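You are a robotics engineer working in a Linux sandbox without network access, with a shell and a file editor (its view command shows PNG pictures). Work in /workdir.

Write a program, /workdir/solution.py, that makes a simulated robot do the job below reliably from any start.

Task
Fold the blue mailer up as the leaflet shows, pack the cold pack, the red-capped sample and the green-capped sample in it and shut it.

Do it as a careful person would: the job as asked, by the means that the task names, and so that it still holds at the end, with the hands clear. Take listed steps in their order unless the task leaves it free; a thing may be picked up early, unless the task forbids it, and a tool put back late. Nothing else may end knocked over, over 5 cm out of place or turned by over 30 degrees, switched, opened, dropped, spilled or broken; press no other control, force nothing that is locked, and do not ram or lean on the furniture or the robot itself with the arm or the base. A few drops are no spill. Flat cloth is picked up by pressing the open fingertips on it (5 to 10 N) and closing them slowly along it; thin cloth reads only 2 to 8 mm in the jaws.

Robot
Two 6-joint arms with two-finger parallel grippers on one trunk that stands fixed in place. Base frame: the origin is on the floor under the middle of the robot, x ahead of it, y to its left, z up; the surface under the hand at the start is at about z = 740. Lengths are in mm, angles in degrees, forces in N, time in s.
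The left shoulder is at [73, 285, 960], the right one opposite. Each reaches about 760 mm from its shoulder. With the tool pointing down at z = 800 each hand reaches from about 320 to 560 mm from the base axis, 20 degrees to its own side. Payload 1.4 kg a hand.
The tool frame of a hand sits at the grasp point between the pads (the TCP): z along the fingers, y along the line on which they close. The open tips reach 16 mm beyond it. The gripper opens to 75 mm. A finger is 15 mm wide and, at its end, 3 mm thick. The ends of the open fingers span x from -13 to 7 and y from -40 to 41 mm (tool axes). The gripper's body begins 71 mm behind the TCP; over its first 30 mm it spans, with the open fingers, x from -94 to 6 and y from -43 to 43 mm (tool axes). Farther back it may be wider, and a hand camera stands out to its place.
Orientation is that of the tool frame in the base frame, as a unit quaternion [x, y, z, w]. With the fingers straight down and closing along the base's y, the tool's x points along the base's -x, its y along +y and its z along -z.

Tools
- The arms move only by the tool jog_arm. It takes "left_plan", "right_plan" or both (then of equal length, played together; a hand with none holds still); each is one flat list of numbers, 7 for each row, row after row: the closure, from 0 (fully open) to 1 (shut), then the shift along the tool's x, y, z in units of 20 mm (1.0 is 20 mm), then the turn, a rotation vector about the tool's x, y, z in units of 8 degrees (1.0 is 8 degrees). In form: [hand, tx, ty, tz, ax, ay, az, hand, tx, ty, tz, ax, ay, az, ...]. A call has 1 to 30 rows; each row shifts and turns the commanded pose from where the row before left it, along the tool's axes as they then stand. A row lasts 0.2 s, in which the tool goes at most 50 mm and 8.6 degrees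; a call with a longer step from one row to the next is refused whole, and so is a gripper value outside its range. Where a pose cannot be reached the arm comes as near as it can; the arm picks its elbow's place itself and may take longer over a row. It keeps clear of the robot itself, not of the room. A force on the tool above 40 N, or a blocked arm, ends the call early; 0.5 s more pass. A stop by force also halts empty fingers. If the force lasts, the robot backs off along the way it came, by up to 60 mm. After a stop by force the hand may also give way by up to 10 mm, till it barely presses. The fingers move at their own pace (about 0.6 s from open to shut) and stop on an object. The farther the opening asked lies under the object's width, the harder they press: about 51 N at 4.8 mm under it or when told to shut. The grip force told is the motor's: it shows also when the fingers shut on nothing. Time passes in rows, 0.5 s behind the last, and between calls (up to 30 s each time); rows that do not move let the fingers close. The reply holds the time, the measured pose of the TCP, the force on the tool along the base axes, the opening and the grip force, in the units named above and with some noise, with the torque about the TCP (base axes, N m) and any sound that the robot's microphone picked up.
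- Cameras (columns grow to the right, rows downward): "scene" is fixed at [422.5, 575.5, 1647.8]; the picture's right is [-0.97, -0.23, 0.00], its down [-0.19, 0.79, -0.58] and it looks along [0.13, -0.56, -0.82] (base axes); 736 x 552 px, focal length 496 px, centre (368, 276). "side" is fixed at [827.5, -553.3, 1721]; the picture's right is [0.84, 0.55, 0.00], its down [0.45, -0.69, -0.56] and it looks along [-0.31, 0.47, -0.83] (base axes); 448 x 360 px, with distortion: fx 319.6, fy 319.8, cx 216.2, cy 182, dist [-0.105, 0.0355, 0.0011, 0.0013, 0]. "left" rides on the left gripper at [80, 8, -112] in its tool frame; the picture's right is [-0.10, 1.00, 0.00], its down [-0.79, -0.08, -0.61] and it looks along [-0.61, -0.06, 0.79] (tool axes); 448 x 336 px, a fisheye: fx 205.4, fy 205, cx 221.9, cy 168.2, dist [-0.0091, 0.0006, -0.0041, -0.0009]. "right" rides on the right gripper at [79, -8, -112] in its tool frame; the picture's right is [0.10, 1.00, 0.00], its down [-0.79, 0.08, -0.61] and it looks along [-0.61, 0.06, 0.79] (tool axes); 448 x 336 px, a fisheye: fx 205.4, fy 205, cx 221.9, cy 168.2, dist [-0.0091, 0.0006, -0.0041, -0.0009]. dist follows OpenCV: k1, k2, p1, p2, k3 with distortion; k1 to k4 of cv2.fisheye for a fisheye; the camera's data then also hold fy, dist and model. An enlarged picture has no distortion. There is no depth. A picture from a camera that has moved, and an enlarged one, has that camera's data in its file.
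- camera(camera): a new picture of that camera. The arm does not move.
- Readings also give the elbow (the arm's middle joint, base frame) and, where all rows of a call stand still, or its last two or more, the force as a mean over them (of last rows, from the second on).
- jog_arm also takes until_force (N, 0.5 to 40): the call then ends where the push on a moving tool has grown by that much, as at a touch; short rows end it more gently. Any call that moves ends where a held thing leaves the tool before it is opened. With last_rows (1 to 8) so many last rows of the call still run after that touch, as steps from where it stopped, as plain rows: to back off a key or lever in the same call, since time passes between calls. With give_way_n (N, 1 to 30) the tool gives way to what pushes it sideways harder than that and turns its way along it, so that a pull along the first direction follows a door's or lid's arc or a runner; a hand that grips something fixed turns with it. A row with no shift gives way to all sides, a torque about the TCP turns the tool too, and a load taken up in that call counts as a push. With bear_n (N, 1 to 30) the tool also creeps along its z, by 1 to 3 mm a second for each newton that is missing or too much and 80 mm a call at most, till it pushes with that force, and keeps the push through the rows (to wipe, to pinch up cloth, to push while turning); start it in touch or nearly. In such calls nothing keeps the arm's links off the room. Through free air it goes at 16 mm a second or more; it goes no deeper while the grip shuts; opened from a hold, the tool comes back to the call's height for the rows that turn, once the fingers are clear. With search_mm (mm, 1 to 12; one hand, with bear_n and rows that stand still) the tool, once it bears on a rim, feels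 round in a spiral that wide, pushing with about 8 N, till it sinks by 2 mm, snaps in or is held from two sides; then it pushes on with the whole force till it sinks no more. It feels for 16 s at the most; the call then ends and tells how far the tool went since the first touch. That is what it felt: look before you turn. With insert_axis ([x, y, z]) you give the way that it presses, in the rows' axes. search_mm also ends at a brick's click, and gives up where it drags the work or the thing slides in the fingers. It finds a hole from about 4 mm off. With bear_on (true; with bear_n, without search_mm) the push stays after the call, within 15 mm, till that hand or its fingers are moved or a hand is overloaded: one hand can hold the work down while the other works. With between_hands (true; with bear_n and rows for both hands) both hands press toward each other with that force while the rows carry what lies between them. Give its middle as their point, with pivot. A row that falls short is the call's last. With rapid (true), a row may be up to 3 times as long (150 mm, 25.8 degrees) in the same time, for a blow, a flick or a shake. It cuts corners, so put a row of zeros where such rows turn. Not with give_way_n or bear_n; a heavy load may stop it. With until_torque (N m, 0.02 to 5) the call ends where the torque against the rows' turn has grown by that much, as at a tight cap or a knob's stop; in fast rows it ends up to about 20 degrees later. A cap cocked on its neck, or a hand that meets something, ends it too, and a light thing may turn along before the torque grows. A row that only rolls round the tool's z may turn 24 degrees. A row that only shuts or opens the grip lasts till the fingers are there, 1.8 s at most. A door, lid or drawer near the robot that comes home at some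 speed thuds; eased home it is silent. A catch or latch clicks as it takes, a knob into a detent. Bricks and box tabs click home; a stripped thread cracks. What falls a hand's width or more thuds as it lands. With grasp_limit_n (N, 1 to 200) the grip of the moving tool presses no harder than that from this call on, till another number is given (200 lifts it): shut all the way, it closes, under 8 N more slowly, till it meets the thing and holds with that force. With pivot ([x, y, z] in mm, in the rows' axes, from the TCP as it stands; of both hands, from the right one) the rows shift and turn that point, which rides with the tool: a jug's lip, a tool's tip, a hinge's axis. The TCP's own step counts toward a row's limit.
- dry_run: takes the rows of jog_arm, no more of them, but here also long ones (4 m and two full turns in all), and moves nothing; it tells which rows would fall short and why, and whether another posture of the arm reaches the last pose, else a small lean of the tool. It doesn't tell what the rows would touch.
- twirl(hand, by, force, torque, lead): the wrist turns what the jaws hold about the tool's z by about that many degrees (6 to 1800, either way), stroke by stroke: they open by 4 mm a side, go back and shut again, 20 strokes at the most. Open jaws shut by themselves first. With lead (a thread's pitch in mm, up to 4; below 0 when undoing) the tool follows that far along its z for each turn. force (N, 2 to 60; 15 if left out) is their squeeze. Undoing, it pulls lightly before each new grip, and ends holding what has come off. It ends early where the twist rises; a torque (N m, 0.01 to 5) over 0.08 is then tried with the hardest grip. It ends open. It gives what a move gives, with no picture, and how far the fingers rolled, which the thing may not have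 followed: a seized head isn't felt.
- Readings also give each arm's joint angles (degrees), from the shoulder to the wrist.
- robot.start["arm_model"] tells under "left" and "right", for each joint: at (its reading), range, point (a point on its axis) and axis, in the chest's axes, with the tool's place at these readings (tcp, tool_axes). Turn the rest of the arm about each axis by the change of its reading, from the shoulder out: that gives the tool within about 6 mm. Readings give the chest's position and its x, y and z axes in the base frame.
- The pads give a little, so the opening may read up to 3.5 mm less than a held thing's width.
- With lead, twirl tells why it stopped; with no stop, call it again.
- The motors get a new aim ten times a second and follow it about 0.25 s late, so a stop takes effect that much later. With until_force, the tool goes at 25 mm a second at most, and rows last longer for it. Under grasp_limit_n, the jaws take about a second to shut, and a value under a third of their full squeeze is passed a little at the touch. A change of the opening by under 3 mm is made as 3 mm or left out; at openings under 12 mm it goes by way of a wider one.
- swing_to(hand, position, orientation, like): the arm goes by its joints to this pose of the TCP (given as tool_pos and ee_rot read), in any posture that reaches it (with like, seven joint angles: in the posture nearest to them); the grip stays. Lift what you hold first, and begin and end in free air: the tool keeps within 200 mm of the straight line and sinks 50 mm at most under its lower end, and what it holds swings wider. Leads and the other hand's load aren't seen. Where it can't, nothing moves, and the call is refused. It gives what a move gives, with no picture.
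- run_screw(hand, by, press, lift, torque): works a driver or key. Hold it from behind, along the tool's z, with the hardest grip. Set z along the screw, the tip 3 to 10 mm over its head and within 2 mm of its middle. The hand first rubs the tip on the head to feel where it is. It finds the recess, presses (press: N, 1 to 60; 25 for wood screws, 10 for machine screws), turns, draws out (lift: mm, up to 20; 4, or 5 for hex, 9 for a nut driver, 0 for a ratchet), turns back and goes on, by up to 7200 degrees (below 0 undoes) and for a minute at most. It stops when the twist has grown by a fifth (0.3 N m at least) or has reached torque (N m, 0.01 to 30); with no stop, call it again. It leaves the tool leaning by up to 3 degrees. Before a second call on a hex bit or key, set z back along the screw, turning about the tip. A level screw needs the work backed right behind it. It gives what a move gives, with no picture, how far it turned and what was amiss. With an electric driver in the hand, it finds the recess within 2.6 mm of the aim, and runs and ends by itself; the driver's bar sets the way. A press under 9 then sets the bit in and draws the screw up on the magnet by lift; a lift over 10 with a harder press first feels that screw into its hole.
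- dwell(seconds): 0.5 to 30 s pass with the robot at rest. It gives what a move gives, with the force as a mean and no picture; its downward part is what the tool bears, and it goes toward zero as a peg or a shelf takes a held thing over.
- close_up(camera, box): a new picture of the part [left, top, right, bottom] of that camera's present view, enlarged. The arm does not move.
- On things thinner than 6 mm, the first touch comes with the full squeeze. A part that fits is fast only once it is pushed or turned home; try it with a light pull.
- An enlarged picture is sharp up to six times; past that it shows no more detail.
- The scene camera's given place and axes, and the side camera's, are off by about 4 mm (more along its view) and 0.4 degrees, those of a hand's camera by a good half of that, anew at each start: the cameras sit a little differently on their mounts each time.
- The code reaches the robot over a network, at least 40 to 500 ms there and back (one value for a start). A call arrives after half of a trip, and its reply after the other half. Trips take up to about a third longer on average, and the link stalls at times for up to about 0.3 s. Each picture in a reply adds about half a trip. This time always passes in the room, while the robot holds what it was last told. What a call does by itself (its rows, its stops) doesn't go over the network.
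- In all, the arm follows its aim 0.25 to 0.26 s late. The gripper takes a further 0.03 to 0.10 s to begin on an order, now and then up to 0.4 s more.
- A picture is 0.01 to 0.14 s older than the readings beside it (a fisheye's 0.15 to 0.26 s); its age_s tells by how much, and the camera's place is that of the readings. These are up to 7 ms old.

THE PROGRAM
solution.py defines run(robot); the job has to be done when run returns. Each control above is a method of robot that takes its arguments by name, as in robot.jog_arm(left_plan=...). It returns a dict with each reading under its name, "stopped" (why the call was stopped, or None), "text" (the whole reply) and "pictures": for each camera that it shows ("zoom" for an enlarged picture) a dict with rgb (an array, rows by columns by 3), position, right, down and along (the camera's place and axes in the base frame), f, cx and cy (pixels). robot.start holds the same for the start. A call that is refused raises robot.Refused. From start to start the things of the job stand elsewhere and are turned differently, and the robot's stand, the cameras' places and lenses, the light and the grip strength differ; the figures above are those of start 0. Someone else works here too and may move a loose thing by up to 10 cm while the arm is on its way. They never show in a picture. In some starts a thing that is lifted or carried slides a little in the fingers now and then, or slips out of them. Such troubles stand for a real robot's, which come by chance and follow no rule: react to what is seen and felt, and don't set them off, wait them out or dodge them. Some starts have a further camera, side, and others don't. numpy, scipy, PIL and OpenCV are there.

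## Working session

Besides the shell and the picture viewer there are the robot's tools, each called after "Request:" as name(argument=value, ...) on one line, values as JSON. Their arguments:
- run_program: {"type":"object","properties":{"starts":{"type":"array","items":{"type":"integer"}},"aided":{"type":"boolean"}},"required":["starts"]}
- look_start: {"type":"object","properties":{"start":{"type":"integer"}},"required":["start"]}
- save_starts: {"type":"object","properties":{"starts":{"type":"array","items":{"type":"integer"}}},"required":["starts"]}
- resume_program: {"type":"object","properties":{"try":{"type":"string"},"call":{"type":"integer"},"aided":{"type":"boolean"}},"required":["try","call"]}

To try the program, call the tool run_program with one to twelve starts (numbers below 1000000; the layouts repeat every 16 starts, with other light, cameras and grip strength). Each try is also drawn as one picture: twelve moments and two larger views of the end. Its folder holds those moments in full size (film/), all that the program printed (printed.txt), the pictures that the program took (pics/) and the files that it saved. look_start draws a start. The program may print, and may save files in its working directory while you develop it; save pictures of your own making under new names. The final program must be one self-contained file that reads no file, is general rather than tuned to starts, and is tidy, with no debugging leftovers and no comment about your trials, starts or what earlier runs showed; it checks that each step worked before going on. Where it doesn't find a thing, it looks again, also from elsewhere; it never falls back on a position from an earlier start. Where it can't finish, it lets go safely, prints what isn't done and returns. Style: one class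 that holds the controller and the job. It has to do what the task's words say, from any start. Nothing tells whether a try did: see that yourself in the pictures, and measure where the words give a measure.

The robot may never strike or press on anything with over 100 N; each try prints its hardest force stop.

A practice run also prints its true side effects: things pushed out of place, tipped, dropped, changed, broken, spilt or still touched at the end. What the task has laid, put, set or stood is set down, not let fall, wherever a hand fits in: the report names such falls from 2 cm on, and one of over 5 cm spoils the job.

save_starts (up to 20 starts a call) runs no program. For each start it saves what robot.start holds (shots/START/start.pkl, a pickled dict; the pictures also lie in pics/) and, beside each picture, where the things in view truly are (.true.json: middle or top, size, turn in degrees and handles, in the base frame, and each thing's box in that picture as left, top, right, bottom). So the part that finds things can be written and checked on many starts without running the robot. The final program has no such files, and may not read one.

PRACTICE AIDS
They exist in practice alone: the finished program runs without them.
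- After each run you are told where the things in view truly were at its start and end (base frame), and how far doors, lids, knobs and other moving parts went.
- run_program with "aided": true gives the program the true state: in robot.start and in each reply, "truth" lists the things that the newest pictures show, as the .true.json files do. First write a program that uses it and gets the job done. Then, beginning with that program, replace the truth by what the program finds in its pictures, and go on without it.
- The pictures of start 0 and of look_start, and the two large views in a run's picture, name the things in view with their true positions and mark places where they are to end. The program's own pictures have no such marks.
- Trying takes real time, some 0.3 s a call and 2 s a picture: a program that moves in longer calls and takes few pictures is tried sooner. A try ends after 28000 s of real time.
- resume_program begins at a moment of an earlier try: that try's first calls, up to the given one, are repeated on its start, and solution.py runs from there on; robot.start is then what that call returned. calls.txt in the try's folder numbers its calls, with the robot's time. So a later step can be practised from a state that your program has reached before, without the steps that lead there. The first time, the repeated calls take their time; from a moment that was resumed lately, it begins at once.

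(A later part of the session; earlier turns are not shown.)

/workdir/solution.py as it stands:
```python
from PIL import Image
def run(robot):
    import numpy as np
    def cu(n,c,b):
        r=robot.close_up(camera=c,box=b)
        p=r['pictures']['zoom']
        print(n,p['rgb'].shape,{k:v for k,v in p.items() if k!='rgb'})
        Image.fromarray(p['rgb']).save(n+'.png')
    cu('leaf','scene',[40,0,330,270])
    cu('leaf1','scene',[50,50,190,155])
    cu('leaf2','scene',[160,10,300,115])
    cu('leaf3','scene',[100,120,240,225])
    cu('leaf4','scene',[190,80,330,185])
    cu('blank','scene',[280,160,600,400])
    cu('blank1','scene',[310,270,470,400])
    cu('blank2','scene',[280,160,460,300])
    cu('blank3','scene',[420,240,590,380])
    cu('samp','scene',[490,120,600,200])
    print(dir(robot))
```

View /tmp/a.png

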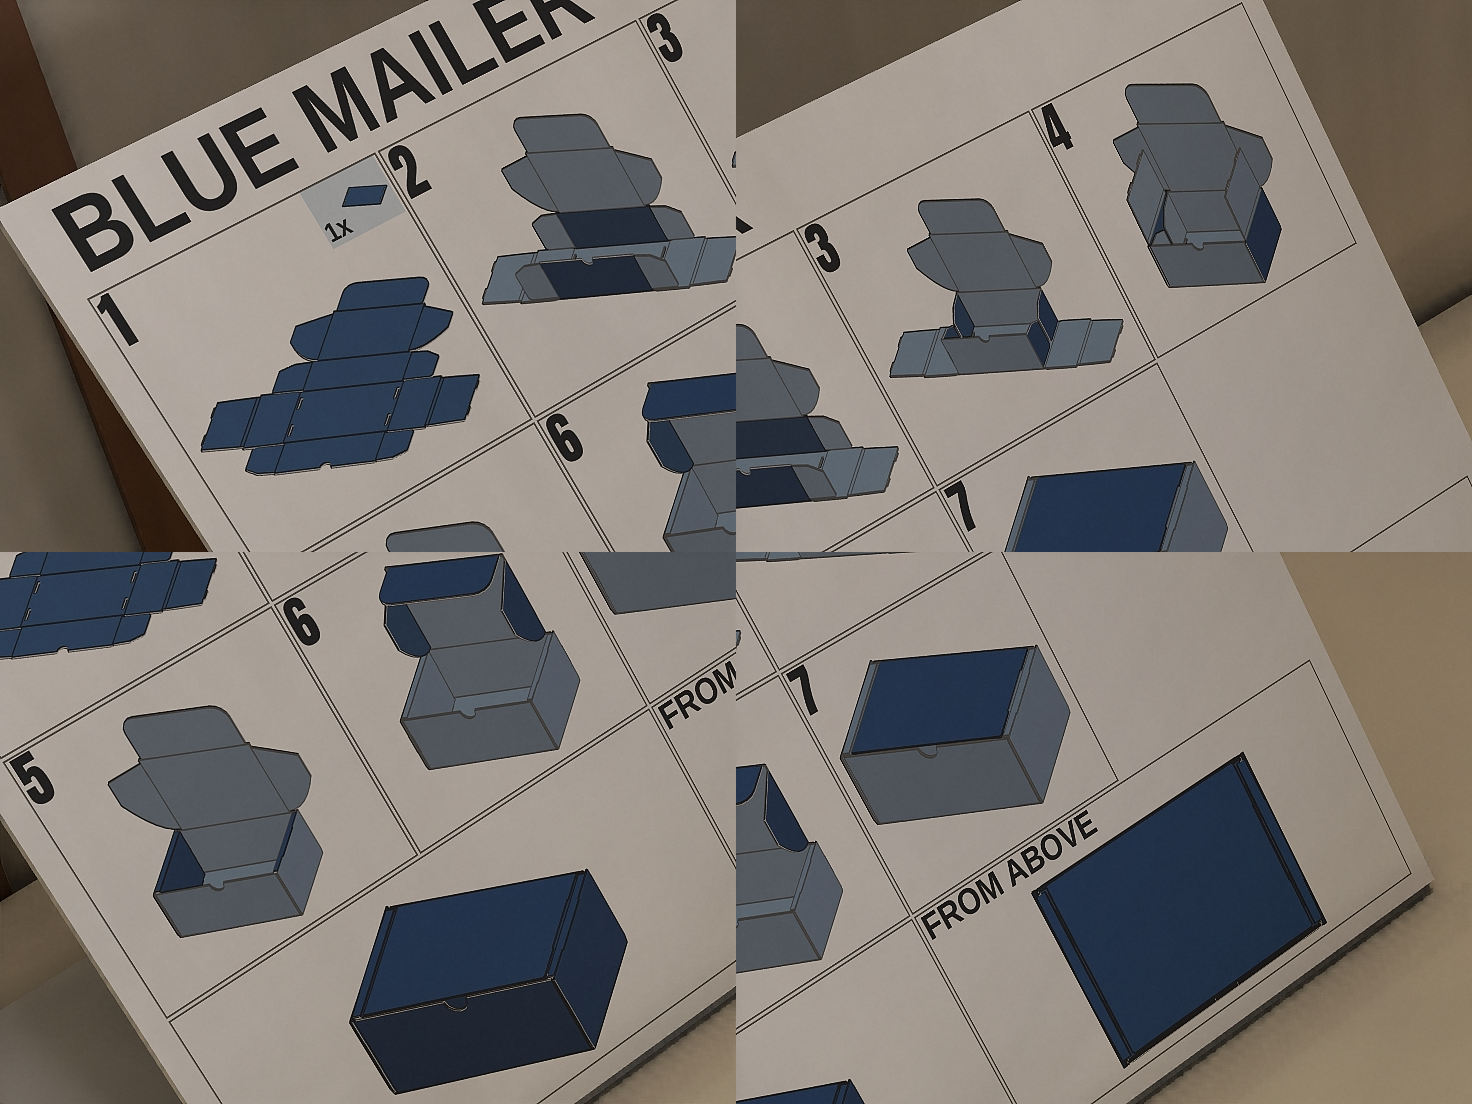

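View /tmp/b.png

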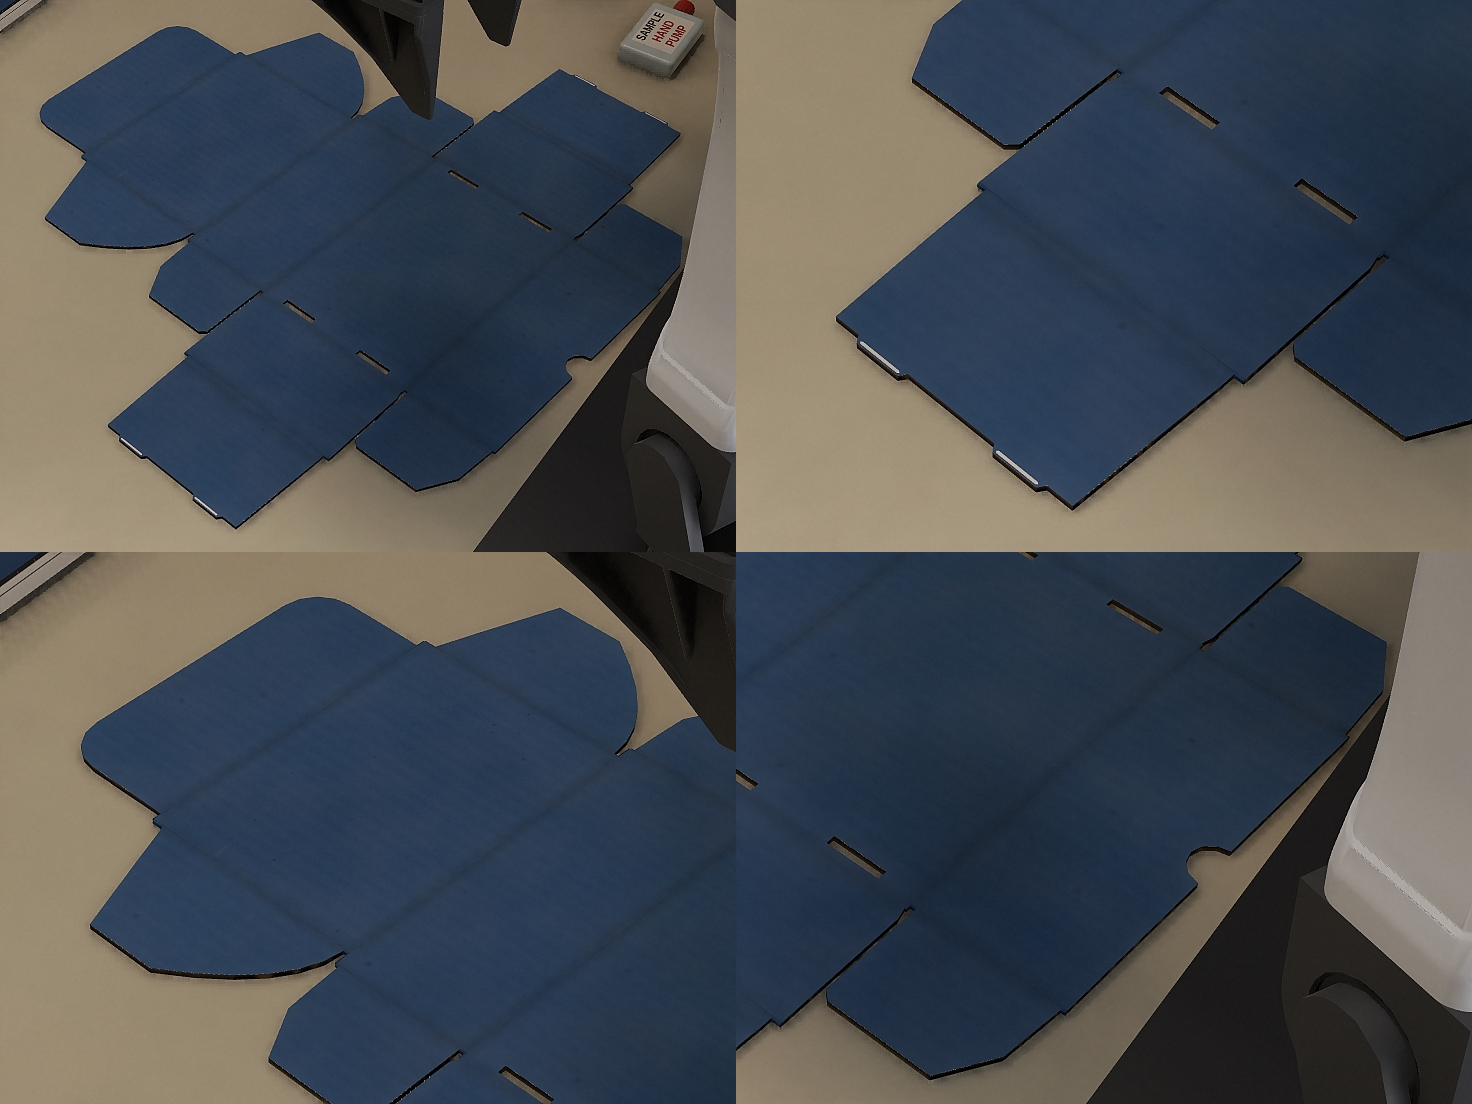

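```bash
cd /workdir; cat > geo0.py <<'E'
import json,glob,numpy as np,pickle,collections
acc=collections.defaultdict(list)
for s in range(16):
    th={}
    for f in glob.glob(f'shots/{s}/pics/*.true.json'):
        for t in json.load(open(f))['things']: th[t['name']]=t
    m=th['blue mailer']; a=np.radians(m['yaw']+90)
    R=np.array([[np.cos(a),-np.sin(a),0],[np.sin(a),np.cos(a),0],[0,0,1]])
    c=np.array(m['centre'])
    st=pickle.load(open(f'shots/{s}/start.pkl','rb'))
    print(s,m['centre'],m['size'],m['yaw']+90,[(n[:3],th[n]['centre'][:2],th[n]['yaw'],th[n]['size']) for n in th if 'sample' in n or 'pack' in n],list(st['pictures']),st['chest position'])
    for n,t in th.items():
        if 'pivot' in t:
            acc[n].append(np.r_[(np.array(t['centre'])-c)@R,(np.array(t['pivot'])-c)@R,(np.array(t.get('handles',[c])[0])-c)@R,t['shut_open']])
        elif n not in('blue mailer',) and 'mailer' in n: acc[n].append(np.r_[(np.array(t['top'])-c)@R,t['size']])
for n,v in acc.items(): print(n,len(v),np.round(np.mean(v,0),1),np.round(np.std(v,0).max(),1))
E
python3 geo0.py
```

```text
0 [435.0, -135.0, 741.0] [196.0, 123.0, 3.0] -4.0 [('col', [475.0, 343.0], 33.0, [90.0, 52.0, 16.0]), ('red', [439.0, -497.0], 157.0, [88.0, 46.0, 17.0]), ('gre', [550.0, -421.0], 62.0, [88.0, 46.0, 17.0])] ['scene', 'right', 'left', 'side'] [0.1, 0.1, 959.9]
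1 [337.0, 86.0, 741.0] [196.0, 123.0, 3.0] -7.0 [('col', [350.0, 490.0], 12.0, [90.0, 52.0, 16.0]), ('red', [312.0, -253.0], -87.0, [88.0, 46.0, 17.0]), ('gre', [413.0, -283.0], 36.0, [88.0, 46.0, 17.0])] ['scene', 'right', 'left', 'side'] [0.1, 0.0, 960.0]
2 [335.0, -49.0, 741.0] [196.0, 123.0, 3.0] 0.0 [('col', [362.0, 420.0], 158.0, [90.0, 52.0, 16.0]), ('red', [276.0, -379.0], 153.0, [88.0, 46.0, 17.0]), ('gre', [388.0, -424.0], -179.0, [88.0, 46.0, 17.0])] ['scene', 'right', 'left', 'side'] [-0.0, 0.0, 960.0]
3 [399.0, -39.0, 741.0] [196.0, 123.0, 3.0] 0.0 [('col', [390.0, 330.0], 72.0, [90.0, 52.0, 16.0]), ('red', [358.0, -443.0], -125.0, [88.0, 46.0, 17.0]), ('gre', [490.0, -440.0], 93.0, [88.0, 46.0, 17.0])] ['scene', 'right', 'left', 'side'] [-0.1, -0.0, 960.1]
4 [438.0, 99.0, 741.0] [196.0, 123.0, 3.0] 0.0 [('col', [470.0, 573.0], 3.0, [90.0, 52.0, 16.0]), ('red', [392.0, -251.0], -91.0, [88.0, 46.0, 17.0]), ('gre', [560.0, -270.0], -56.0, [88.0, 46.0, 17.0])] ['scene', 'right', 'left', 'side'] [0.1, -0.2, 960.0]
5 [388.0, -52.0, 741.0] [196.0, 123.0, 3.0] -5.0 [('col', [427.0, 362.0], -68.0, [90.0, 52.0, 16.0]), ('red', [342.0, -449.0], -66.0, [88.0, 46.0, 17.0]), ('gre', [481.0, -410.0], -57.0, [88.0, 46.0, 17.0])] ['scene', 'right', 'left', 'side'] [0.1, -0.0, 960.0]
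6 [399.0, 61.0, 741.0] [196.0, 123.0, 3.0] 0.0 [('col', [406.0, 515.0], 102.0, [90.0, 52.0, 16.0]), ('red', [334.0, -288.0], -31.0, [88.0, 46.0, 17.0]), ('gre', [502.0, -273.0], -165.0, [88.0, 46.0, 17.0])] ['scene', 'right', 'left', 'side'] [-0.0, -0.1, 960.0]
7 [435.0, 43.0, 741.0] [196.0, 123.0, 3.0] -5.0 [('col', [458.0, 461.0], 115.0, [90.0, 52.0, 16.0]), ('red', [387.0, -273.0], 33.0, [88.0, 46.0, 17.0]), ('gre', [514.0, -320.0], -168.0, [88.0, 46.0, 17.0])] ['scene', 'right', 'left', 'side'] [-0.0, 0.0, 960.1]
8 [389.0, 47.0, 741.0] [196.0, 123.0, 3.0] -3.0 [('col', [427.0, 469.0], -106.0, [90.0, 52.0, 16.0]), ('red', [330.0, -353.0], -138.0, [88.0, 46.0, 17.0]), ('gre', [455.0, -287.0], 129.0, [88.0, 46.0, 17.0])] ['scene', 'right', 'left', 'side'] [0.0, 0.0, 960.0]
9 [387.0, 34.0, 741.0] [196.0, 123.0, 3.0] -2.0 [('col', [383.0, 458.0], -11.0, [90.0, 52.0, 16.0]), ('red', [359.0, -348.0], 94.0, [88.0, 46.0, 17.0]), ('gre', [499.0, -268.0], -7.0, [88.0, 46.0, 17.0])] ['scene', 'right', 'left', 'side'] [0.0, -0.0, 960.0]
10 [349.0, 61.0, 741.0] [196.0, 123.0, 3.0] 0.0 [('col', [339.0, 470.0], 175.0, [90.0, 52.0, 16.0]), ('red', [285.0, -261.0], -137.0, [88.0, 46.0, 17.0]), ('gre', [402.0, -340.0], -95.0, [88.0, 46.0, 17.0])] ['scene', 'right', 'left', 'side'] [0.1, -0.1, 960.0]
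11 [389.0, -4.0, 741.0] [196.0, 123.0, 3.0] -3.0 [('col', [373.0, 462.0], 162.0, [90.0, 52.0, 16.0]), ('red', [359.0, -371.0], 47.0, [88.0, 46.0, 17.0]), ('gre', [477.0, -298.0], 70.0, [88.0, 46.0, 17.0])] ['scene', 'right', 'left', 'side'] [0.0, 0.0, 959.9]
12 [349.0, -89.0, 741.0] [196.0, 123.0, 3.0] 0.0 [('col', [356.0, 345.0], 66.0, [90.0, 52.0, 16.0]), ('red', [306.0, -451.0], 17.0, [88.0, 46.0, 17.0]), ('gre', [457.0, -411.0], -46.0, [88.0, 46.0, 17.0])] ['scene', 'right', 'left', 'side'] [-0.1, 0.1, 960.1]
13 [387.0, -120.0, 741.0] [196.0, 123.0, 3.0] -7.0 [('col', [419.0, 316.0], -108.0, [90.0, 52.0, 16.0]), ('red', [350.0, -458.0], 19.0, [88.0, 46.0, 17.0]), ('gre', [500.0, -476.0], -80.0, [88.0, 46.0, 17.0])] ['scene', 'right', 'left', 'side'] [-0.1, 0.0, 959.9]
14 [399.0, 61.0, 741.0] [196.0, 123.0, 3.0] 0.0 [('col', [414.0, 467.0], -167.0, [90.0, 52.0, 16.0]), ('red', [379.0, -333.0], 162.0, [88.0, 46.0, 17.0]), ('gre', [510.0, -280.0], 34.0, [88.0, 46.0, 17.0])] ['scene', 'right', 'left', 'side'] [-0.0, -0.0, 960.0]
15 [337.0, 50.0, 741.0] [196.0, 123.0, 3.0] 4.0 [('col', [365.0, 479.0], 94.0, [90.0, 52.0, 16.0]), ('red', [336.0, -305.0], -29.0, [88.0, 46.0, 17.0]), ('gre', [443.0, -265.0], 97.0, [88.0, 46.0, 17.0])] ['scene', 'right', 'left', 'side'] [0.0, 0.2, 960.0]
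blue mailer inside 16 [ 4.00e+00 -1.00e-01  2.00e+00  1.52e+02  9.60e+01] 0.4
blue mailer right front ear 16 [ -97.2 -122.7    0.   -99.1  -94.8    0.   -93.2 -144.3    0.    90.
    0. ] 0.7
blue mailer left front ear 16 [-96.8 122.8   0.  -98.8  95.1   0.  -92.8 144.4   0.   90.    0. ] 0.6
blue mailer right wall top 16 [  -0.4 -174.9    0.    -0.3 -171.3    0.     0.     0.     0.    90.
    0. ] 0.7
blue mailer right inner wall 16 [  -0.5 -214.1    0.    -0.5 -178.     0.    -0.4 -242.3    0.    90.
    0. ] 1.0
blue mailer right outer wall 16 [  -0.4 -135.     0.    -0.4  -98.3    0.     0.     0.     0.    90.
    0. ] 0.6
blue mailer front wall 16 [-97.9   0.1   0.  -61.7   0.2   0.    0.    0.    0.   90.    0. ] 0.5
blue mailer left outer wall 16 [2.000e-01 1.349e+02 0.000e+00 1.000e-01 9.820e+01 0.000e+00 0.000e+00
 0.000e+00 0.000e+00 9.000e+01 0.000e+00] 0.6
blue mailer left wall top 16 [1.000e-01 1.748e+02 0.000e+00 1.000e-01 1.713e+02 0.000e+00 0.000e+00
 0.000e+00 0.000e+00 9.000e+01 0.000e+00] 0.8
blue mailer right back ear 14 [  96.4 -122.8    0.    98.3  -95.1    0.    92.5 -144.6    0.    90.
    0. ] 0.7
blue mailer left inner wall 16 [2.000e-01 2.140e+02 0.000e+00 1.000e-01 1.780e+02 0.000e+00 3.000e-01
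 2.423e+02 0.000e+00 9.000e+01 0.000e+00] 1.2
blue mailer back wall 6 [98.  -0.1  0.  61.3 -0.2  0.   0.   0.   0.  90.   0. ] 0.8
blue mailer left back ear 12 [ 96.8 122.6   0.   99.   94.7   0.   93.  144.3   0.   90.    0. ] 0.7
```

```bash
cd /workdir; cat > rect.py <<'E'
import json,numpy as np,cv2
from PIL import Image
def proj(c,P):
    d=P-np.array(c['position'])
    z=d@np.array(c['along'])
    return np.stack([c['cx']+c['f']*(d@np.array(c['right']))/z,c['cy']+c['f']*(d@np.array(c['down']))/z],-1)
c=json.load(open('runs/002_start1/pics/006_zoom.json')); im=np.array(Image.open('runs/002_start1/pics/006_zoom.png'))[...,:3]
print(c)
S=2.5
xs=np.arange(340,-160,-1/S); ys=np.arange(280,-280,-1/S)
X,Y=np.meshgrid(xs,ys,indexing='ij')
a=np.radians(-7)
P=np.stack([337+X*np.cos(a)-Y*np.sin(a),86+X*np.sin(a)+Y*np.cos(a),743+0*X],-1)
uv=proj(c,P).astype('f4')-.5
o=cv2.remap(im,uv[...,0],uv[...,1],cv2.INTER_CUBIC)
o=np.clip(o*1.6,0,255).astype('u1')
for x in range(-150,340,50):
    cv2.line(o,(0,int((340-x)*S)),(20,int((340-x)*S)),(255,0,0));cv2.putText(o,str(x),(22,int((340-x)*S)),0,.5,(255,0,0))
for y in range(-250,280,50):
    cv2.line(o,(int((280-y)*S),0),(int((280-y)*S),20),(255,0,0));cv2.putText(o,str(y),(int((280-y)*S),35),0,.5,(255,0,0))
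Image.fromarray(o).save('/tmp/a.png')
E
python3 rect.py
```

```text
{'position': [18.3, 757.3, 1508.1], 'right': [-0.7993, -0.6009, 0.0], 'down': [-0.4337, 0.5769, -0.6922], 'along': [0.4159, -0.5533, -0.7217], 'f': 1510.1, 'cx': 202.4, 'cy': 266.8, 'age_s': 0.049}
```

View /tmp/a.png

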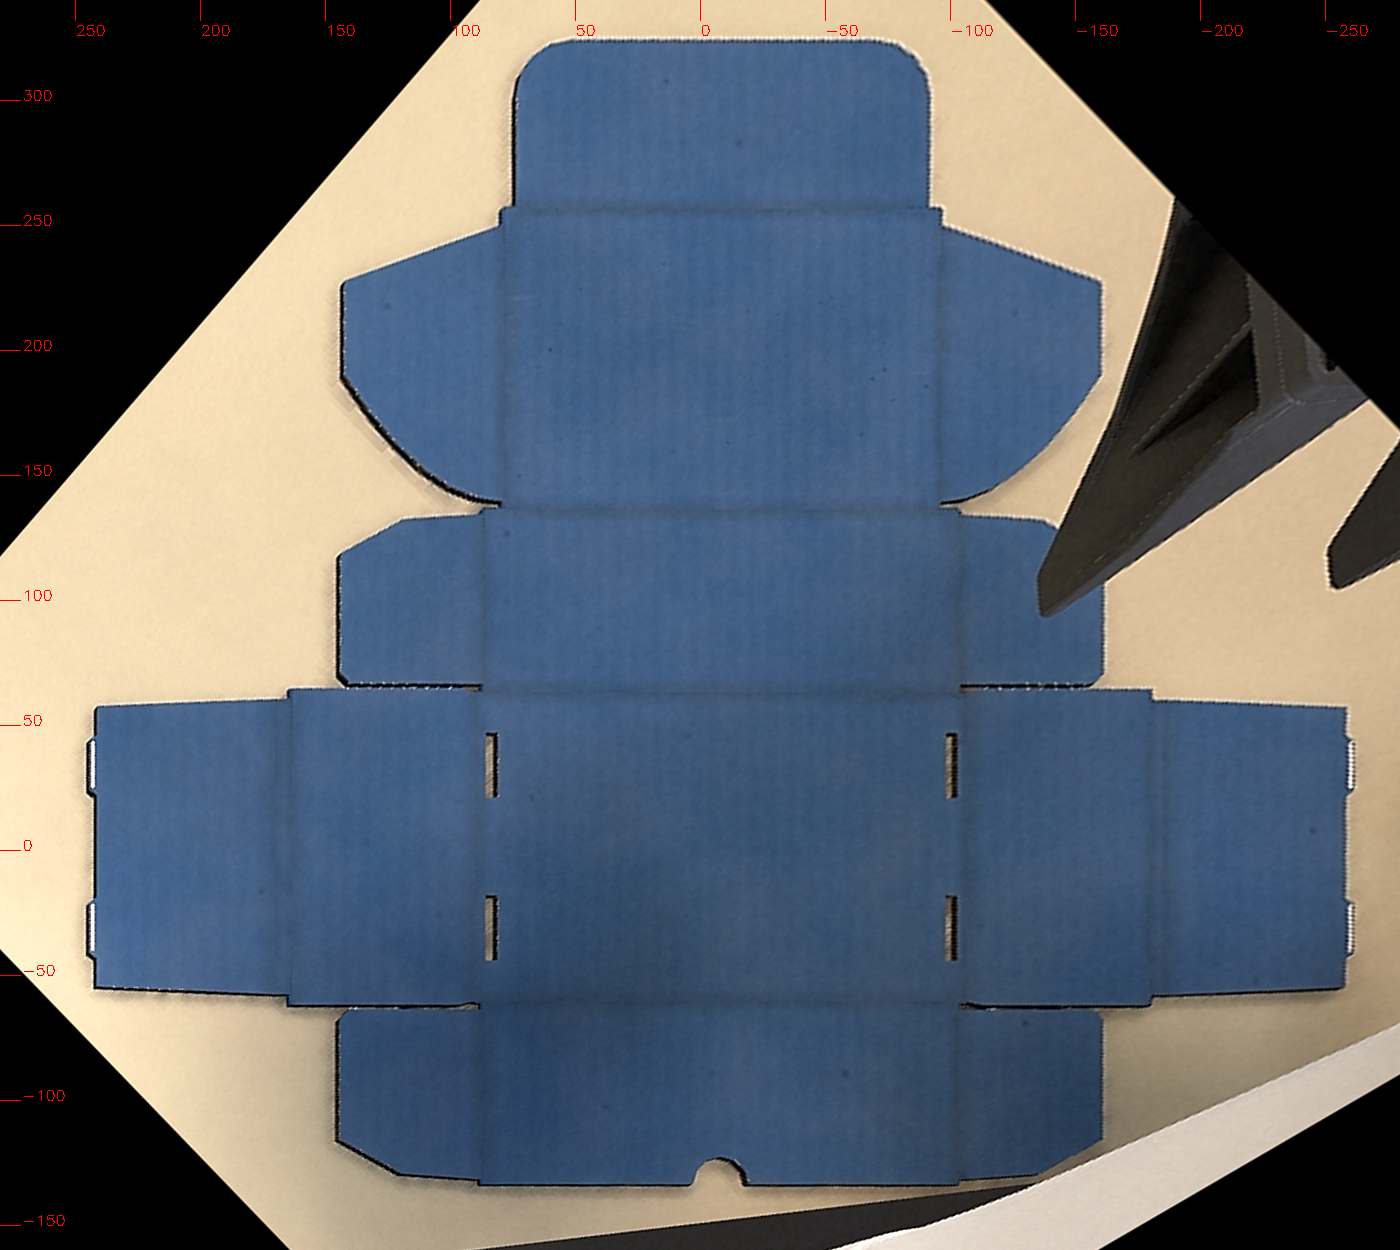

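```bash
cd /workdir
cat > lib0.py <<'E'
import numpy as np, json, time, pickle
from scipy.spatial.transform import Rotation as Rot
from PIL import Image
np.set_printoptions(precision=1, suppress=True, linewidth=200)
def rv(v): return Rot.from_rotvec(np.asarray(v,float)).as_matrix()
def rx(a): return rv([np.radians(a),0,0])
def ry(a): return rv([0,np.radians(a),0])
def rz(a): return rv([0,0,np.radians(a)])
def logr(R): return Rot.from_matrix(R).as_rotvec()
DOWN=np.diag([-1.,1,-1])
class Dev:
    def __init__(s,robot):
        s.r=robot; s.last=robot.start; s.cmd={}; s.grip={}
        for h in('left','right'):
            s.cmd[h]=s.pose(h); s.grip[h]=0.
    def pose(s,h):
        return np.array(s.last[h+'_tool_pos'],float),Rot.from_quat(s.last[h+'_ee_rot']).as_matrix()
    def rows(s,h,p1,R1,n,g):
        p0,R0=s.cmd[h]; w=logr(R0.T@R1)/n; d=(np.asarray(p1,float)-p0)/n; out=[]; R=R0
        for i in range(n):
            out+=[g,*(R.T@d/20),*(np.degrees(w)/8)]; R=R@rv(w)
        return [float(x) for x in out]
    def go(s,step=30,**goals):
        n=1
        for h,(p,R,*g) in goals.items():
            n=max(n,int(np.ceil(np.linalg.norm(p-s.cmd[h][0])/step)),int(np.ceil(np.degrees(np.linalg.norm(logr(s.cmd[h][1].T@R)))/8)))
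        kw={}
        for h,(p,R,*g) in goals.items():
            if g: s.grip[h]=g[0]
            kw[h+'_plan']=s.rows(h,p,R,n,s.grip[h])
        t=time.time()
        s.last=s.r.jog_arm(**kw)
        for h,(p,R,*g) in goals.items():
            s.cmd[h]=(np.array(p,float),R); q,Q=s.pose(h)
            print(h,'t',s.last['time_s'],'err',q-p,np.degrees(logr(Q@R.T)),'F',s.last[h+'_force'],s.last['stopped'],list(s.last['pictures']),round(time.time()-t,2))
E
cat lib0.py > solution.py; cat >> solution.py <<'E'
def run(robot):
    d=Dev(robot)
    def cu(n,c,P,w):
        cam=robot.start['pictures'][c]; v=np.array(P)-cam['position']; z=v@cam['along']
        u=cam['cx']+cam['f']*(v@cam['right'])/z; vv=cam['cy']+cam['f']*(v@cam['down'])/z; w=w*cam['f']/z
        r=robot.close_up(camera=c,box=[int(u-w),int(vv-w*.75),int(u+w),int(vv+w*.75)])
        Image.fromarray(r['pictures']['zoom']['rgb']).save(n+'.png')
    P=np.array([480,200,900.])
    d.go(left=(P,DOWN),right=(np.array([400,-300,900.]),DOWN))
    print(d.last['text'])
    print([k for k in d.last])
    for i in range(3): d.go(left=(P,DOWN))
    cu('g0','scene',P+[0,0,60],170)
    d.go(left=(P,rz(-60)@DOWN)); cu('g1','scene',P+[0,0,60],170)
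    d.go(left=(P,rz(30)@DOWN,1.)); cu('g2','scene',P+[0,0,60],170)
    d.go(left=(P,rz(30)@ry(-50)@DOWN,0.)); cu('g3','scene',P+[-30,0,40],170)
    d.go(left=(P,rz(30)@ry(-50)@DOWN@rz(90),0.)); cu('g4','scene',P+[-30,0,40],170)
    d.go(left=(P,rz(30)@ry(-50)@DOWN@rz(90),1.)); cu('g5','scene',P+[-30,0,40],170)
    d.go(left=(P,DOWN,0.))
    r=robot.camera(camera='left'); print(r['text'])
    r=robot.close_up(camera='left',box=[100,80,340,300]); print(r['text'])
    Image.fromarray(r['pictures']['zoom']['rgb']).save('h0.png')
    print(robot.dry_run(left_plan=[0,-20,0,0,0,0,0])['text'])
E
```

```text
(no output)
```

Request:
run_program(starts=[1], aided=true)

```text
start 1: the program ran to its end; ended at 22 s after 19 calls; force stops 0; side effects: none; picture: runs/003_start1/film.png
truly, at the start (base frame, mm): blue mailer middle [337.0, 86.0, 741.0], turned -97.0 degrees; cold pack middle [350.0, 490.0, 748.0], turned 12.0 degrees; blue mailer inside top [341.0, 85.0, 743.0], turned -97.0 degrees; red-capped sample middle [312.0, -253.0, 748.0], turned -87.0 degrees; green-capped sample middle [413.0, -283.0, 748.0], turned 36.0 degrees; blue mailer right front ear middle [226.0, -24.0, 741.0], turned to -0.0 degrees (shut 90.0, open 0.0); blue mailer left front ear middle [255.0, 219.0, 741.0], turned to -0.0 degrees (shut 90.0, open 0.0); blue mailer right outer wall middle [321.0, -48.0, 741.0], turned to 0.0 degrees (shut 90.0, open 0.0); blue mailer right wall top middle [316.0, -88.0, 741.0], turned to 0.0 degrees (shut 90.0, open 0.0); blue mailer left outer wall middle [353.0, 220.0, 741.0], turned to 0.0 degrees (shut 90.0, open 0.0); blue mailer front wall middle [240.0, 97.0, 741.0], turned to 0.0 degrees (shut 90.0, open 0.0); blue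 mailer right inner wall middle [311.0, -127.0, 741.0], turned to 0.0 degrees (shut 90.0, open 0.0); blue mailer left wall top middle [357.0, 259.0, 741.0], turned to 0.0 degrees (shut 90.0, open 0.0); blue mailer left inner wall middle [362.0, 298.0, 741.0], turned to 0.0 degrees (shut 90.0, open 0.0); blue mailer left back ear middle [447.0, 196.0, 741.0], turned to 0.0 degrees (shut 90.0, open 0.0); blue mailer right back ear middle [418.0, -47.0, 741.0], turned to 0.0 degrees (shut 90.0, open 0.0)
truly, at the end (base frame, mm): blue mailer middle [337.0, 86.0, 741.0], turned -97.0 degrees; cold pack middle [350.0, 490.0, 748.0], turned 12.0 degrees; blue mailer inside top [341.0, 85.0, 743.0], turned -97.0 degrees; red-capped sample middle [312.0, -253.0, 748.0], turned -87.0 degrees; green-capped sample middle [413.0, -283.0, 748.0], turned 36.0 degrees; blue mailer left back ear middle [447.0, 196.0, 741.0], turned to 0.0 degrees (shut 90.0, open 0.0); blue mailer left lid wing middle [543.0, 176.0, 741.0], turned to 0.0 degrees (shut 90.0, open 0.0); blue mailer left outer wall middle [353.0, 220.0, 741.0], turned to 0.0 degrees (shut 90.0, open 0.0); blue mailer back wall middle [434.0, 74.0, 741.0], turned to -0.0 degrees (shut 90.0, open 0.0); blue mailer left wall top middle [357.0, 259.0, 741.0], turned to 0.0 degrees (shut 90.0, open 0.0); blue mailer lid middle [530.0, 63.0, 741.0], turned to -0.0 degrees (shut 90.0, open 0.0); blue mailer left inner wall middle [362.0, 298.0, 741.0], turned to 0.0 degrees (shut 90.0, open 0.0); blue mailer right inner wall middle [311.0, -127.0, 741.0], turned to 0.0 degrees (shut 90.0, open 0.0); blue mailer tuck flap middle [622.0, 52.0, 741.0], turned to -0.0 degrees (shut 90.0, open 0.0); blue mailer right wall top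 middle [316.0, -88.0, 741.0], turned to 0.0 degrees (shut 90.0, open 0.0); blue mailer left front ear middle [255.0, 219.0, 741.0], turned to -0.0 degrees (shut 90.0, open 0.0)
truly, parts that move: blue mailer right front ear turns from 90 (shut) to 0 (open) degrees: -0 at the start, -0 to -0 on the way, -0 at the end; blue mailer left front ear turns from 90 (shut) to 0 (open) degrees: -0 at the start, -0 to -0 on the way, -0 at the end; blue mailer right outer wall turns from 90 (shut) to 0 (open) degrees: 0 at the start, 0 to 0 on the way, 0 at the end; blue mailer right wall top turns from 90 (shut) to 0 (open) degrees: 0 at the start, 0 to 0 on the way, 0 at the end; blue mailer left outer wall turns from 90 (shut) to 0 (open) degrees: 0 at the start, 0 to 0 on the way, 0 at the end; blue mailer front wall turns from 90 (shut) to 0 (open) degrees: 0 at the start, 0 to 0 on the way, 0 at the end; blue mailer right inner wall turns from 90 (shut) to 0 (open) degrees: 0 at the start, 0 to 0 on the way, 0 at the end; blue mailer left wall top turns from 90 (shut) to 0 (open) degrees: 0 at the start, 0 to 0 on the way, 0 at the end
left t 2.6 err [ 1.1 -0.9  3.1] [ 0.3 -1.3  0.3] F [-5.0, 0.9, -1.2] None [] 1.0
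right t 2.6 err [-5.7 -1.1  1.9] [-0.3  0.9 -0.5] F [-3.0, 0.5, 0.6] None [] 1.0
time_s: 2.6
left_tool_pos: [481.1, 199.1, 903.1]
left_ee_rot: [-0.003, 1.0, 0.003, 0.011]
left_force: [-5.0, 0.9, -1.2]
left_ft_torque: [0.03, -0.08, 0.04]
left_finger_gap: 75.0
left_finger_force: 0.0
left_joint angles: [12.4, 48.9, 0.0, 52.4, 77.5, 90.6, 12.7]
left_elbow: [274.0, 253.0, 1133.9]
right_tool_pos: [394.3, -301.1, 901.9]
right_ee_rot: [0.004, 1.0, -0.003, -0.008]
right_force: [-3.0, 0.5, 0.6]
right_ft_torque: [-0.1, 0.12, -0.06]
right_finger_gap: 75.0
right_finger_force: 0.1
right_joint angles: [0.0, 26.0, 0.0, 90.5, 64.3, 90.4, 0.3]
right_elbow: [195.9, -299.9, 1197.0]
left joints allow a turn about the tool's z of: [130.0, -110.0]
right joints allow a turn about the tool's z of: [120.0, -120.0]
chest position: [0.1, 0.0, 960.0]
chest axes: [[1.0, 0.0, 0.0], [0.0, 1.0, 0.0], [0.0, 0.0, 1.0]]
['stopped', 'text', 'time_s', 'left_tool_pos', 'left_ee_rot', 'left_force', 'left_ft_torque', 'left_finger_gap', 'left_finger_force', 'left_joint angles', 'left_elbow', 'right_tool_pos', 'right_ee_rot', 'right_force', 'right_ft_torque', 'right_finger_gap', 'right_finger_force', 'right_joint angles', 'right_elbow', "left joints allow a turn about the tool's z of", "right joints allow a turn about the tool's z of", 'chest position', 'chest axes', 'truth', 'pictures']
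left t 3.4 err [ 1.1 -0.9  3. ] [ 0.3 -1.3  0.3] F [-6.7, 1.2, -1.7] None [] 0.31
left t 4.2 err [ 1.1 -0.9  3. ] [ 0.3 -1.3  0.3] F [-6.1, 1.3, -1.0] None [] 0.3
left t 5.0 err [ 1.2 -0.8  3. ] [ 0.3 -1.3  0.3] F [-6.8, 0.6, -1.6] None [] 0.32
left t 7.6 err [-1.5  3.6 -5.7] [0.9 1.2 0.7] F [-0.4, 0.8, 0.1] None [] 0.95
left t 10.9 err [-3.5 -1.4 -6.4] [ 0.6  1.5 -0.7] F [-4.6, 1.1, -2.4] None [] 1.22
left t 13.4 err [ 0.2 -0.4 -5. ] [-0.3  1.4  0.5] F [5.5, -1.6, 0.1] None [] 0.87
left t 16.8 err [ 1.9 -0.1  5. ] [-0.9 -0.4  0.3] F [1.8, -2.2, 2.7] None [] 1.25
left t 18.6 err [ 1.5 -0.2  4.3] [-0.6 -0.3  0.2] F [-1.1, 0.3, 0.7] None [] 0.62
left t 21.7 err [ 1.5 -1.   3.3] [ 0.6 -1.  -0.6] F [-7.5, 1.7, -1.8] None [] 1.04
taken
1.35 times; it has an f, cx and cy of its own
left hand would fall short: row 1 (row 1: joint 4 at its end (1 is at the shoulder); short by 376.0 mm and 0.0 degrees; no clear posture reaches the last pose from here)
```

```bash
cd /workdir; cat > mont.py <<'E'
import sys
from PIL import Image
def mont(files,cols=3,w=None,out='/tmp/a.png',gain=1):
    ims=[Image.open(f).convert('RGB') for f in files]
    w=w or min(736,1500//cols); h=w*3//4
    W=Image.new('RGB',(w*cols,h*((len(ims)+cols-1)//cols)))
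    from PIL import ImageDraw
    for i,im in enumerate(ims):
        im=im.resize((w,h),Image.LANCZOS)
        if gain!=1: im=im.point(lambda v:int(255*(v/255)**(1/gain)))
        ImageDraw.Draw(im).text((3,3),files[i].split('/')[-1][:-4],fill=(255,255,0))
        W.paste(im,((i%cols)*w,(i//cols)*h))
    W.save(out)
if __name__=='__main__':
    mont(sys.argv[3:],int(sys.argv[1]),gain=float(sys.argv[2]))
E
python3 mont.py 3 1.6 runs/003_start1/g?.png runs/003_start1/h0.png; cat runs/003_start1/calls.txt | cut -c1-150 | head
```

```text
1 2.6 s jog_arm
2 3.4 s jog_arm
3 4.2 s jog_arm
4 5.0 s jog_arm
5 5.0 s close_up
6 7.6 s jog_arm
7 7.7 s close_up
8 10.9 s jog_arm
9 11.0 s close_up
10 13.4 s jog_arm
```

View /tmp/a.png

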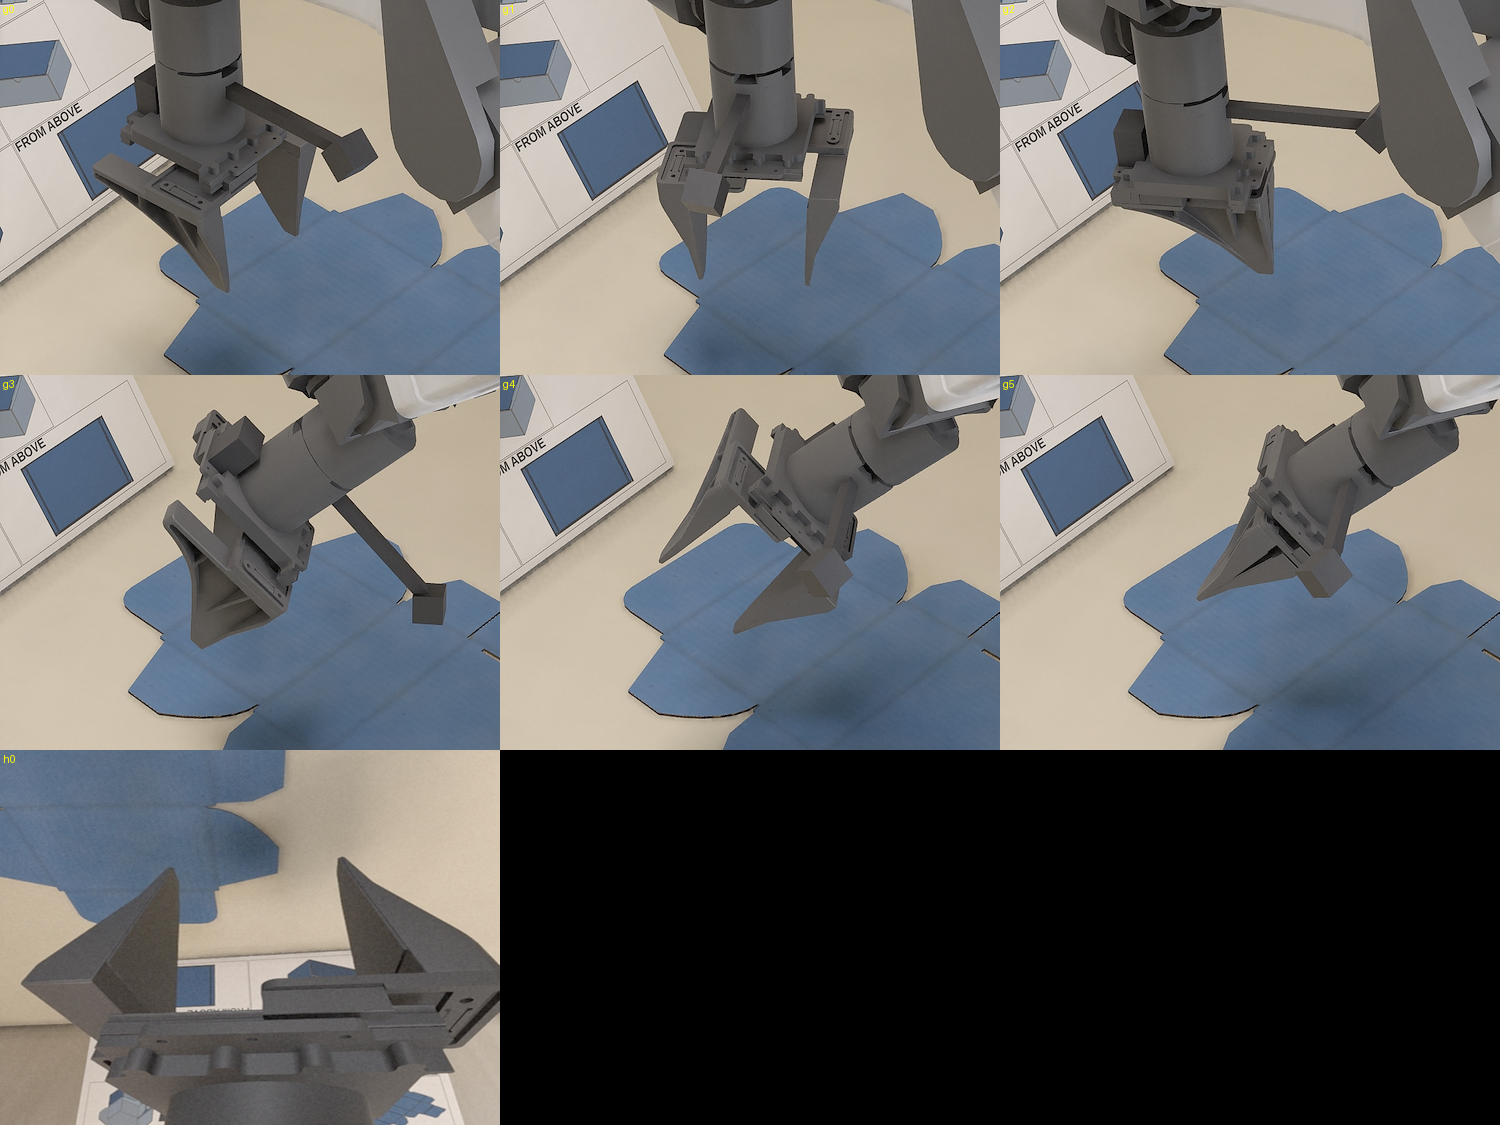

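```bash
cd /workdir; cat > lib0.py <<'E'
import numpy as np, json, time, pickle
from scipy.spatial.transform import Rotation as Rot
from PIL import Image
np.set_printoptions(precision=1, suppress=True, linewidth=200)
def rv(v): return Rot.from_rotvec(np.asarray(v,float)).as_matrix()
def rx(a): return rv([np.radians(a),0,0])
def ry(a): return rv([0,np.radians(a),0])
def rz(a): return rv([0,0,np.radians(a)])
def logr(R): return Rot.from_matrix(R).as_rotvec()
def A(*a): return np.array(a,float)
DOWN=np.diag([-1.,1,-1])
SH={'right front ear':'rfe','left front ear':'lfe','right back ear':'rbe','left back ear':'lbe','front wall':'F','back wall':'B','left outer wall':'lo','right outer wall':'ro','left wall top':'lt','right wall top':'rt','left inner wall':'li','right inner wall':'ri','lid':'lid','tuck flap':'tuck','left lid wing':'lw','right lid wing':'rw'}
class Dev:
    def __init__(s,robot):
        s.r=robot; s.last=robot.start; s.cmd={}; s.grip={}; s.n=0; s.cams=dict(robot.start['pictures'])
        for h in('left','right'):
            s.cmd[h]=s.pose(h); s.grip[h]=0. if s.last[h+'_finger_gap']>70 else 1-s.last[h+'_finger_gap']/75
        if 'scene' not in s.cams: s.last=robot.camera(camera='scene'); s.cams.update(s.last['pictures'])
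        s.box()
    def things(s):
        t=s.last.get('truth',[]); t=t['things'] if isinstance(t,dict) else t
        return {x['name']:x for x in t}
    def box(s):
        m=s.things().get('blue mailer')
        if m: s.c=A(m['centre'][0],m['centre'][1],740); s.B=rz(m['yaw']+90)
    def W(s,p): return s.c+s.B@np.asarray(p,float)
    def ang(s):
        t=s.things(); m=t.get('blue mailer',{})
        return ' '.join(f"{v}={t['blue mailer '+k]['now']:.0f}" for k,v in SH.items() if 'blue mailer '+k in t)+f" box {m.get('centre')} {m.get('yaw',0)+90} t{m.get('tilt')}"
    def pose(s,h):
        return np.array(s.last[h+'_tool_pos'],float),Rot.from_quat(s.last[h+'_ee_rot']).as_matrix()
    def rows(s,h,p1,R1,n,g):
        p0,R0=s.cmd[h]; w=logr(R0.T@R1)/n; d=(np.asarray(p1,float)-p0)/n; out=[]; R=R0
        for i in range(n):
            out+=[g,*(R.T@d/20),*(np.degrees(w)/8)]; R=R@rv(w)
        return [float(x) for x in out]
    def go(s,step=30,tag='',**goals):
        n=1
        for h,(p,R,*g) in goals.items():
            n=max(n,int(np.ceil(np.linalg.norm(p-s.cmd[h][0])/step)),int(np.ceil(np.degrees(np.linalg.norm(logr(s.cmd[h][1].T@R)))/8)))
        n=min(n,30); kw={}
        for h,(p,R,*g) in goals.items():
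            if g: s.grip[h]=g[0]
            kw[h+'_plan']=s.rows(h,p,R,n,s.grip[h])
        s.last=s.r.jog_arm(**kw); o=tag
        for h,(p,R,*g) in goals.items():
            s.cmd[h]=(np.array(p,float),R); q,Q=s.pose(h)
            o+=f" {h[0]} at{s.B.T@(q-s.c)} e{q-p} F{np.array(s.last[h+'_force']).round()}"
        ex=[k for k in s.last if 'sound' in k or 'heard' in k]
        print(o,s.last['stopped'] or '',[s.last[k] for k in ex] or '',s.ang())
    def tip(s,step=30,tag='',**goals):
        "goals: (point in box frame, R in box frame, grip, tool point)"
        G={}
        for h,(p,R,g,t) in goals.items():
            R=s.B@R; G[h]=(s.W(p)-R@np.asarray(t,float),R,g)
        s.go(step,tag,**G)
    def cu(s,n,P,w,c='scene'):
        cam=s.cams[c]; v=np.array(P)-cam['position']; z=v@cam['along']
        u=cam['cx']+cam['f']*(v@cam['right'])/z; vv=cam['cy']+cam['f']*(v@cam['down'])/z; w=w*cam['f']/z
        H,Wd=cam['rgb'].shape[:2]
        r=s.r.close_up(camera=c,box=[max(0,int(u-w)),max(0,int(vv-w*.75)),min(Wd,int(u+w)),min(H,int(vv+w*.75))])
        s.n+=1; Image.fromarray(r['pictures']['zoom']['rgb']).save(f'v{s.n:02d}_{n}.png'); s.last=r
E
cat lib0.py > solution.py; cat >> solution.py <<'E'
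def run(robot):
    d=Dev(robot)
    T=(-3,0,16)
    Rl=rx(-25)@DOWN
    d.tip(left=((-97,180,150),Rl,1,T),right=((0,-20,150),DOWN,0,T))
    d.tip(left=((-97,180,20),Rl,1,T),right=((0,-20,20),DOWN,0,T))
    for z in (10,3,-4,-11): d.tip(5,left=((-97,180,z),Rl,1,T),right=((0,-20,z),DOWN,0,T))
    d.cu('down',d.W((-70,120,20)),130)
    for y in (170,160,155,150,145,140): d.tip(3,left=((-97,y,-8),Rl,1,T))
    d.cu('push',d.W((-70,120,20)),130)
    for z in (-3,2,7,12,18,25): d.tip(3,left=((-97,140,z),Rl,1,T))
    d.cu('lift',d.W((-70,120,20)),130)
    for y in (120,100,85,70): 
        d.tip(5,left=((-97,y,30),Rl,1,T))
        d.tip(10,'back',left=((-97,150,30),Rl,1,T))
    d.cu('end',d.W((-70,120,20)),130)
    print(robot.dwell(seconds=10)['truth'][:0]); d.cu('end',d.W((-70,120,20)),130); print(d.ang())
E
```

```text
(no output)
```

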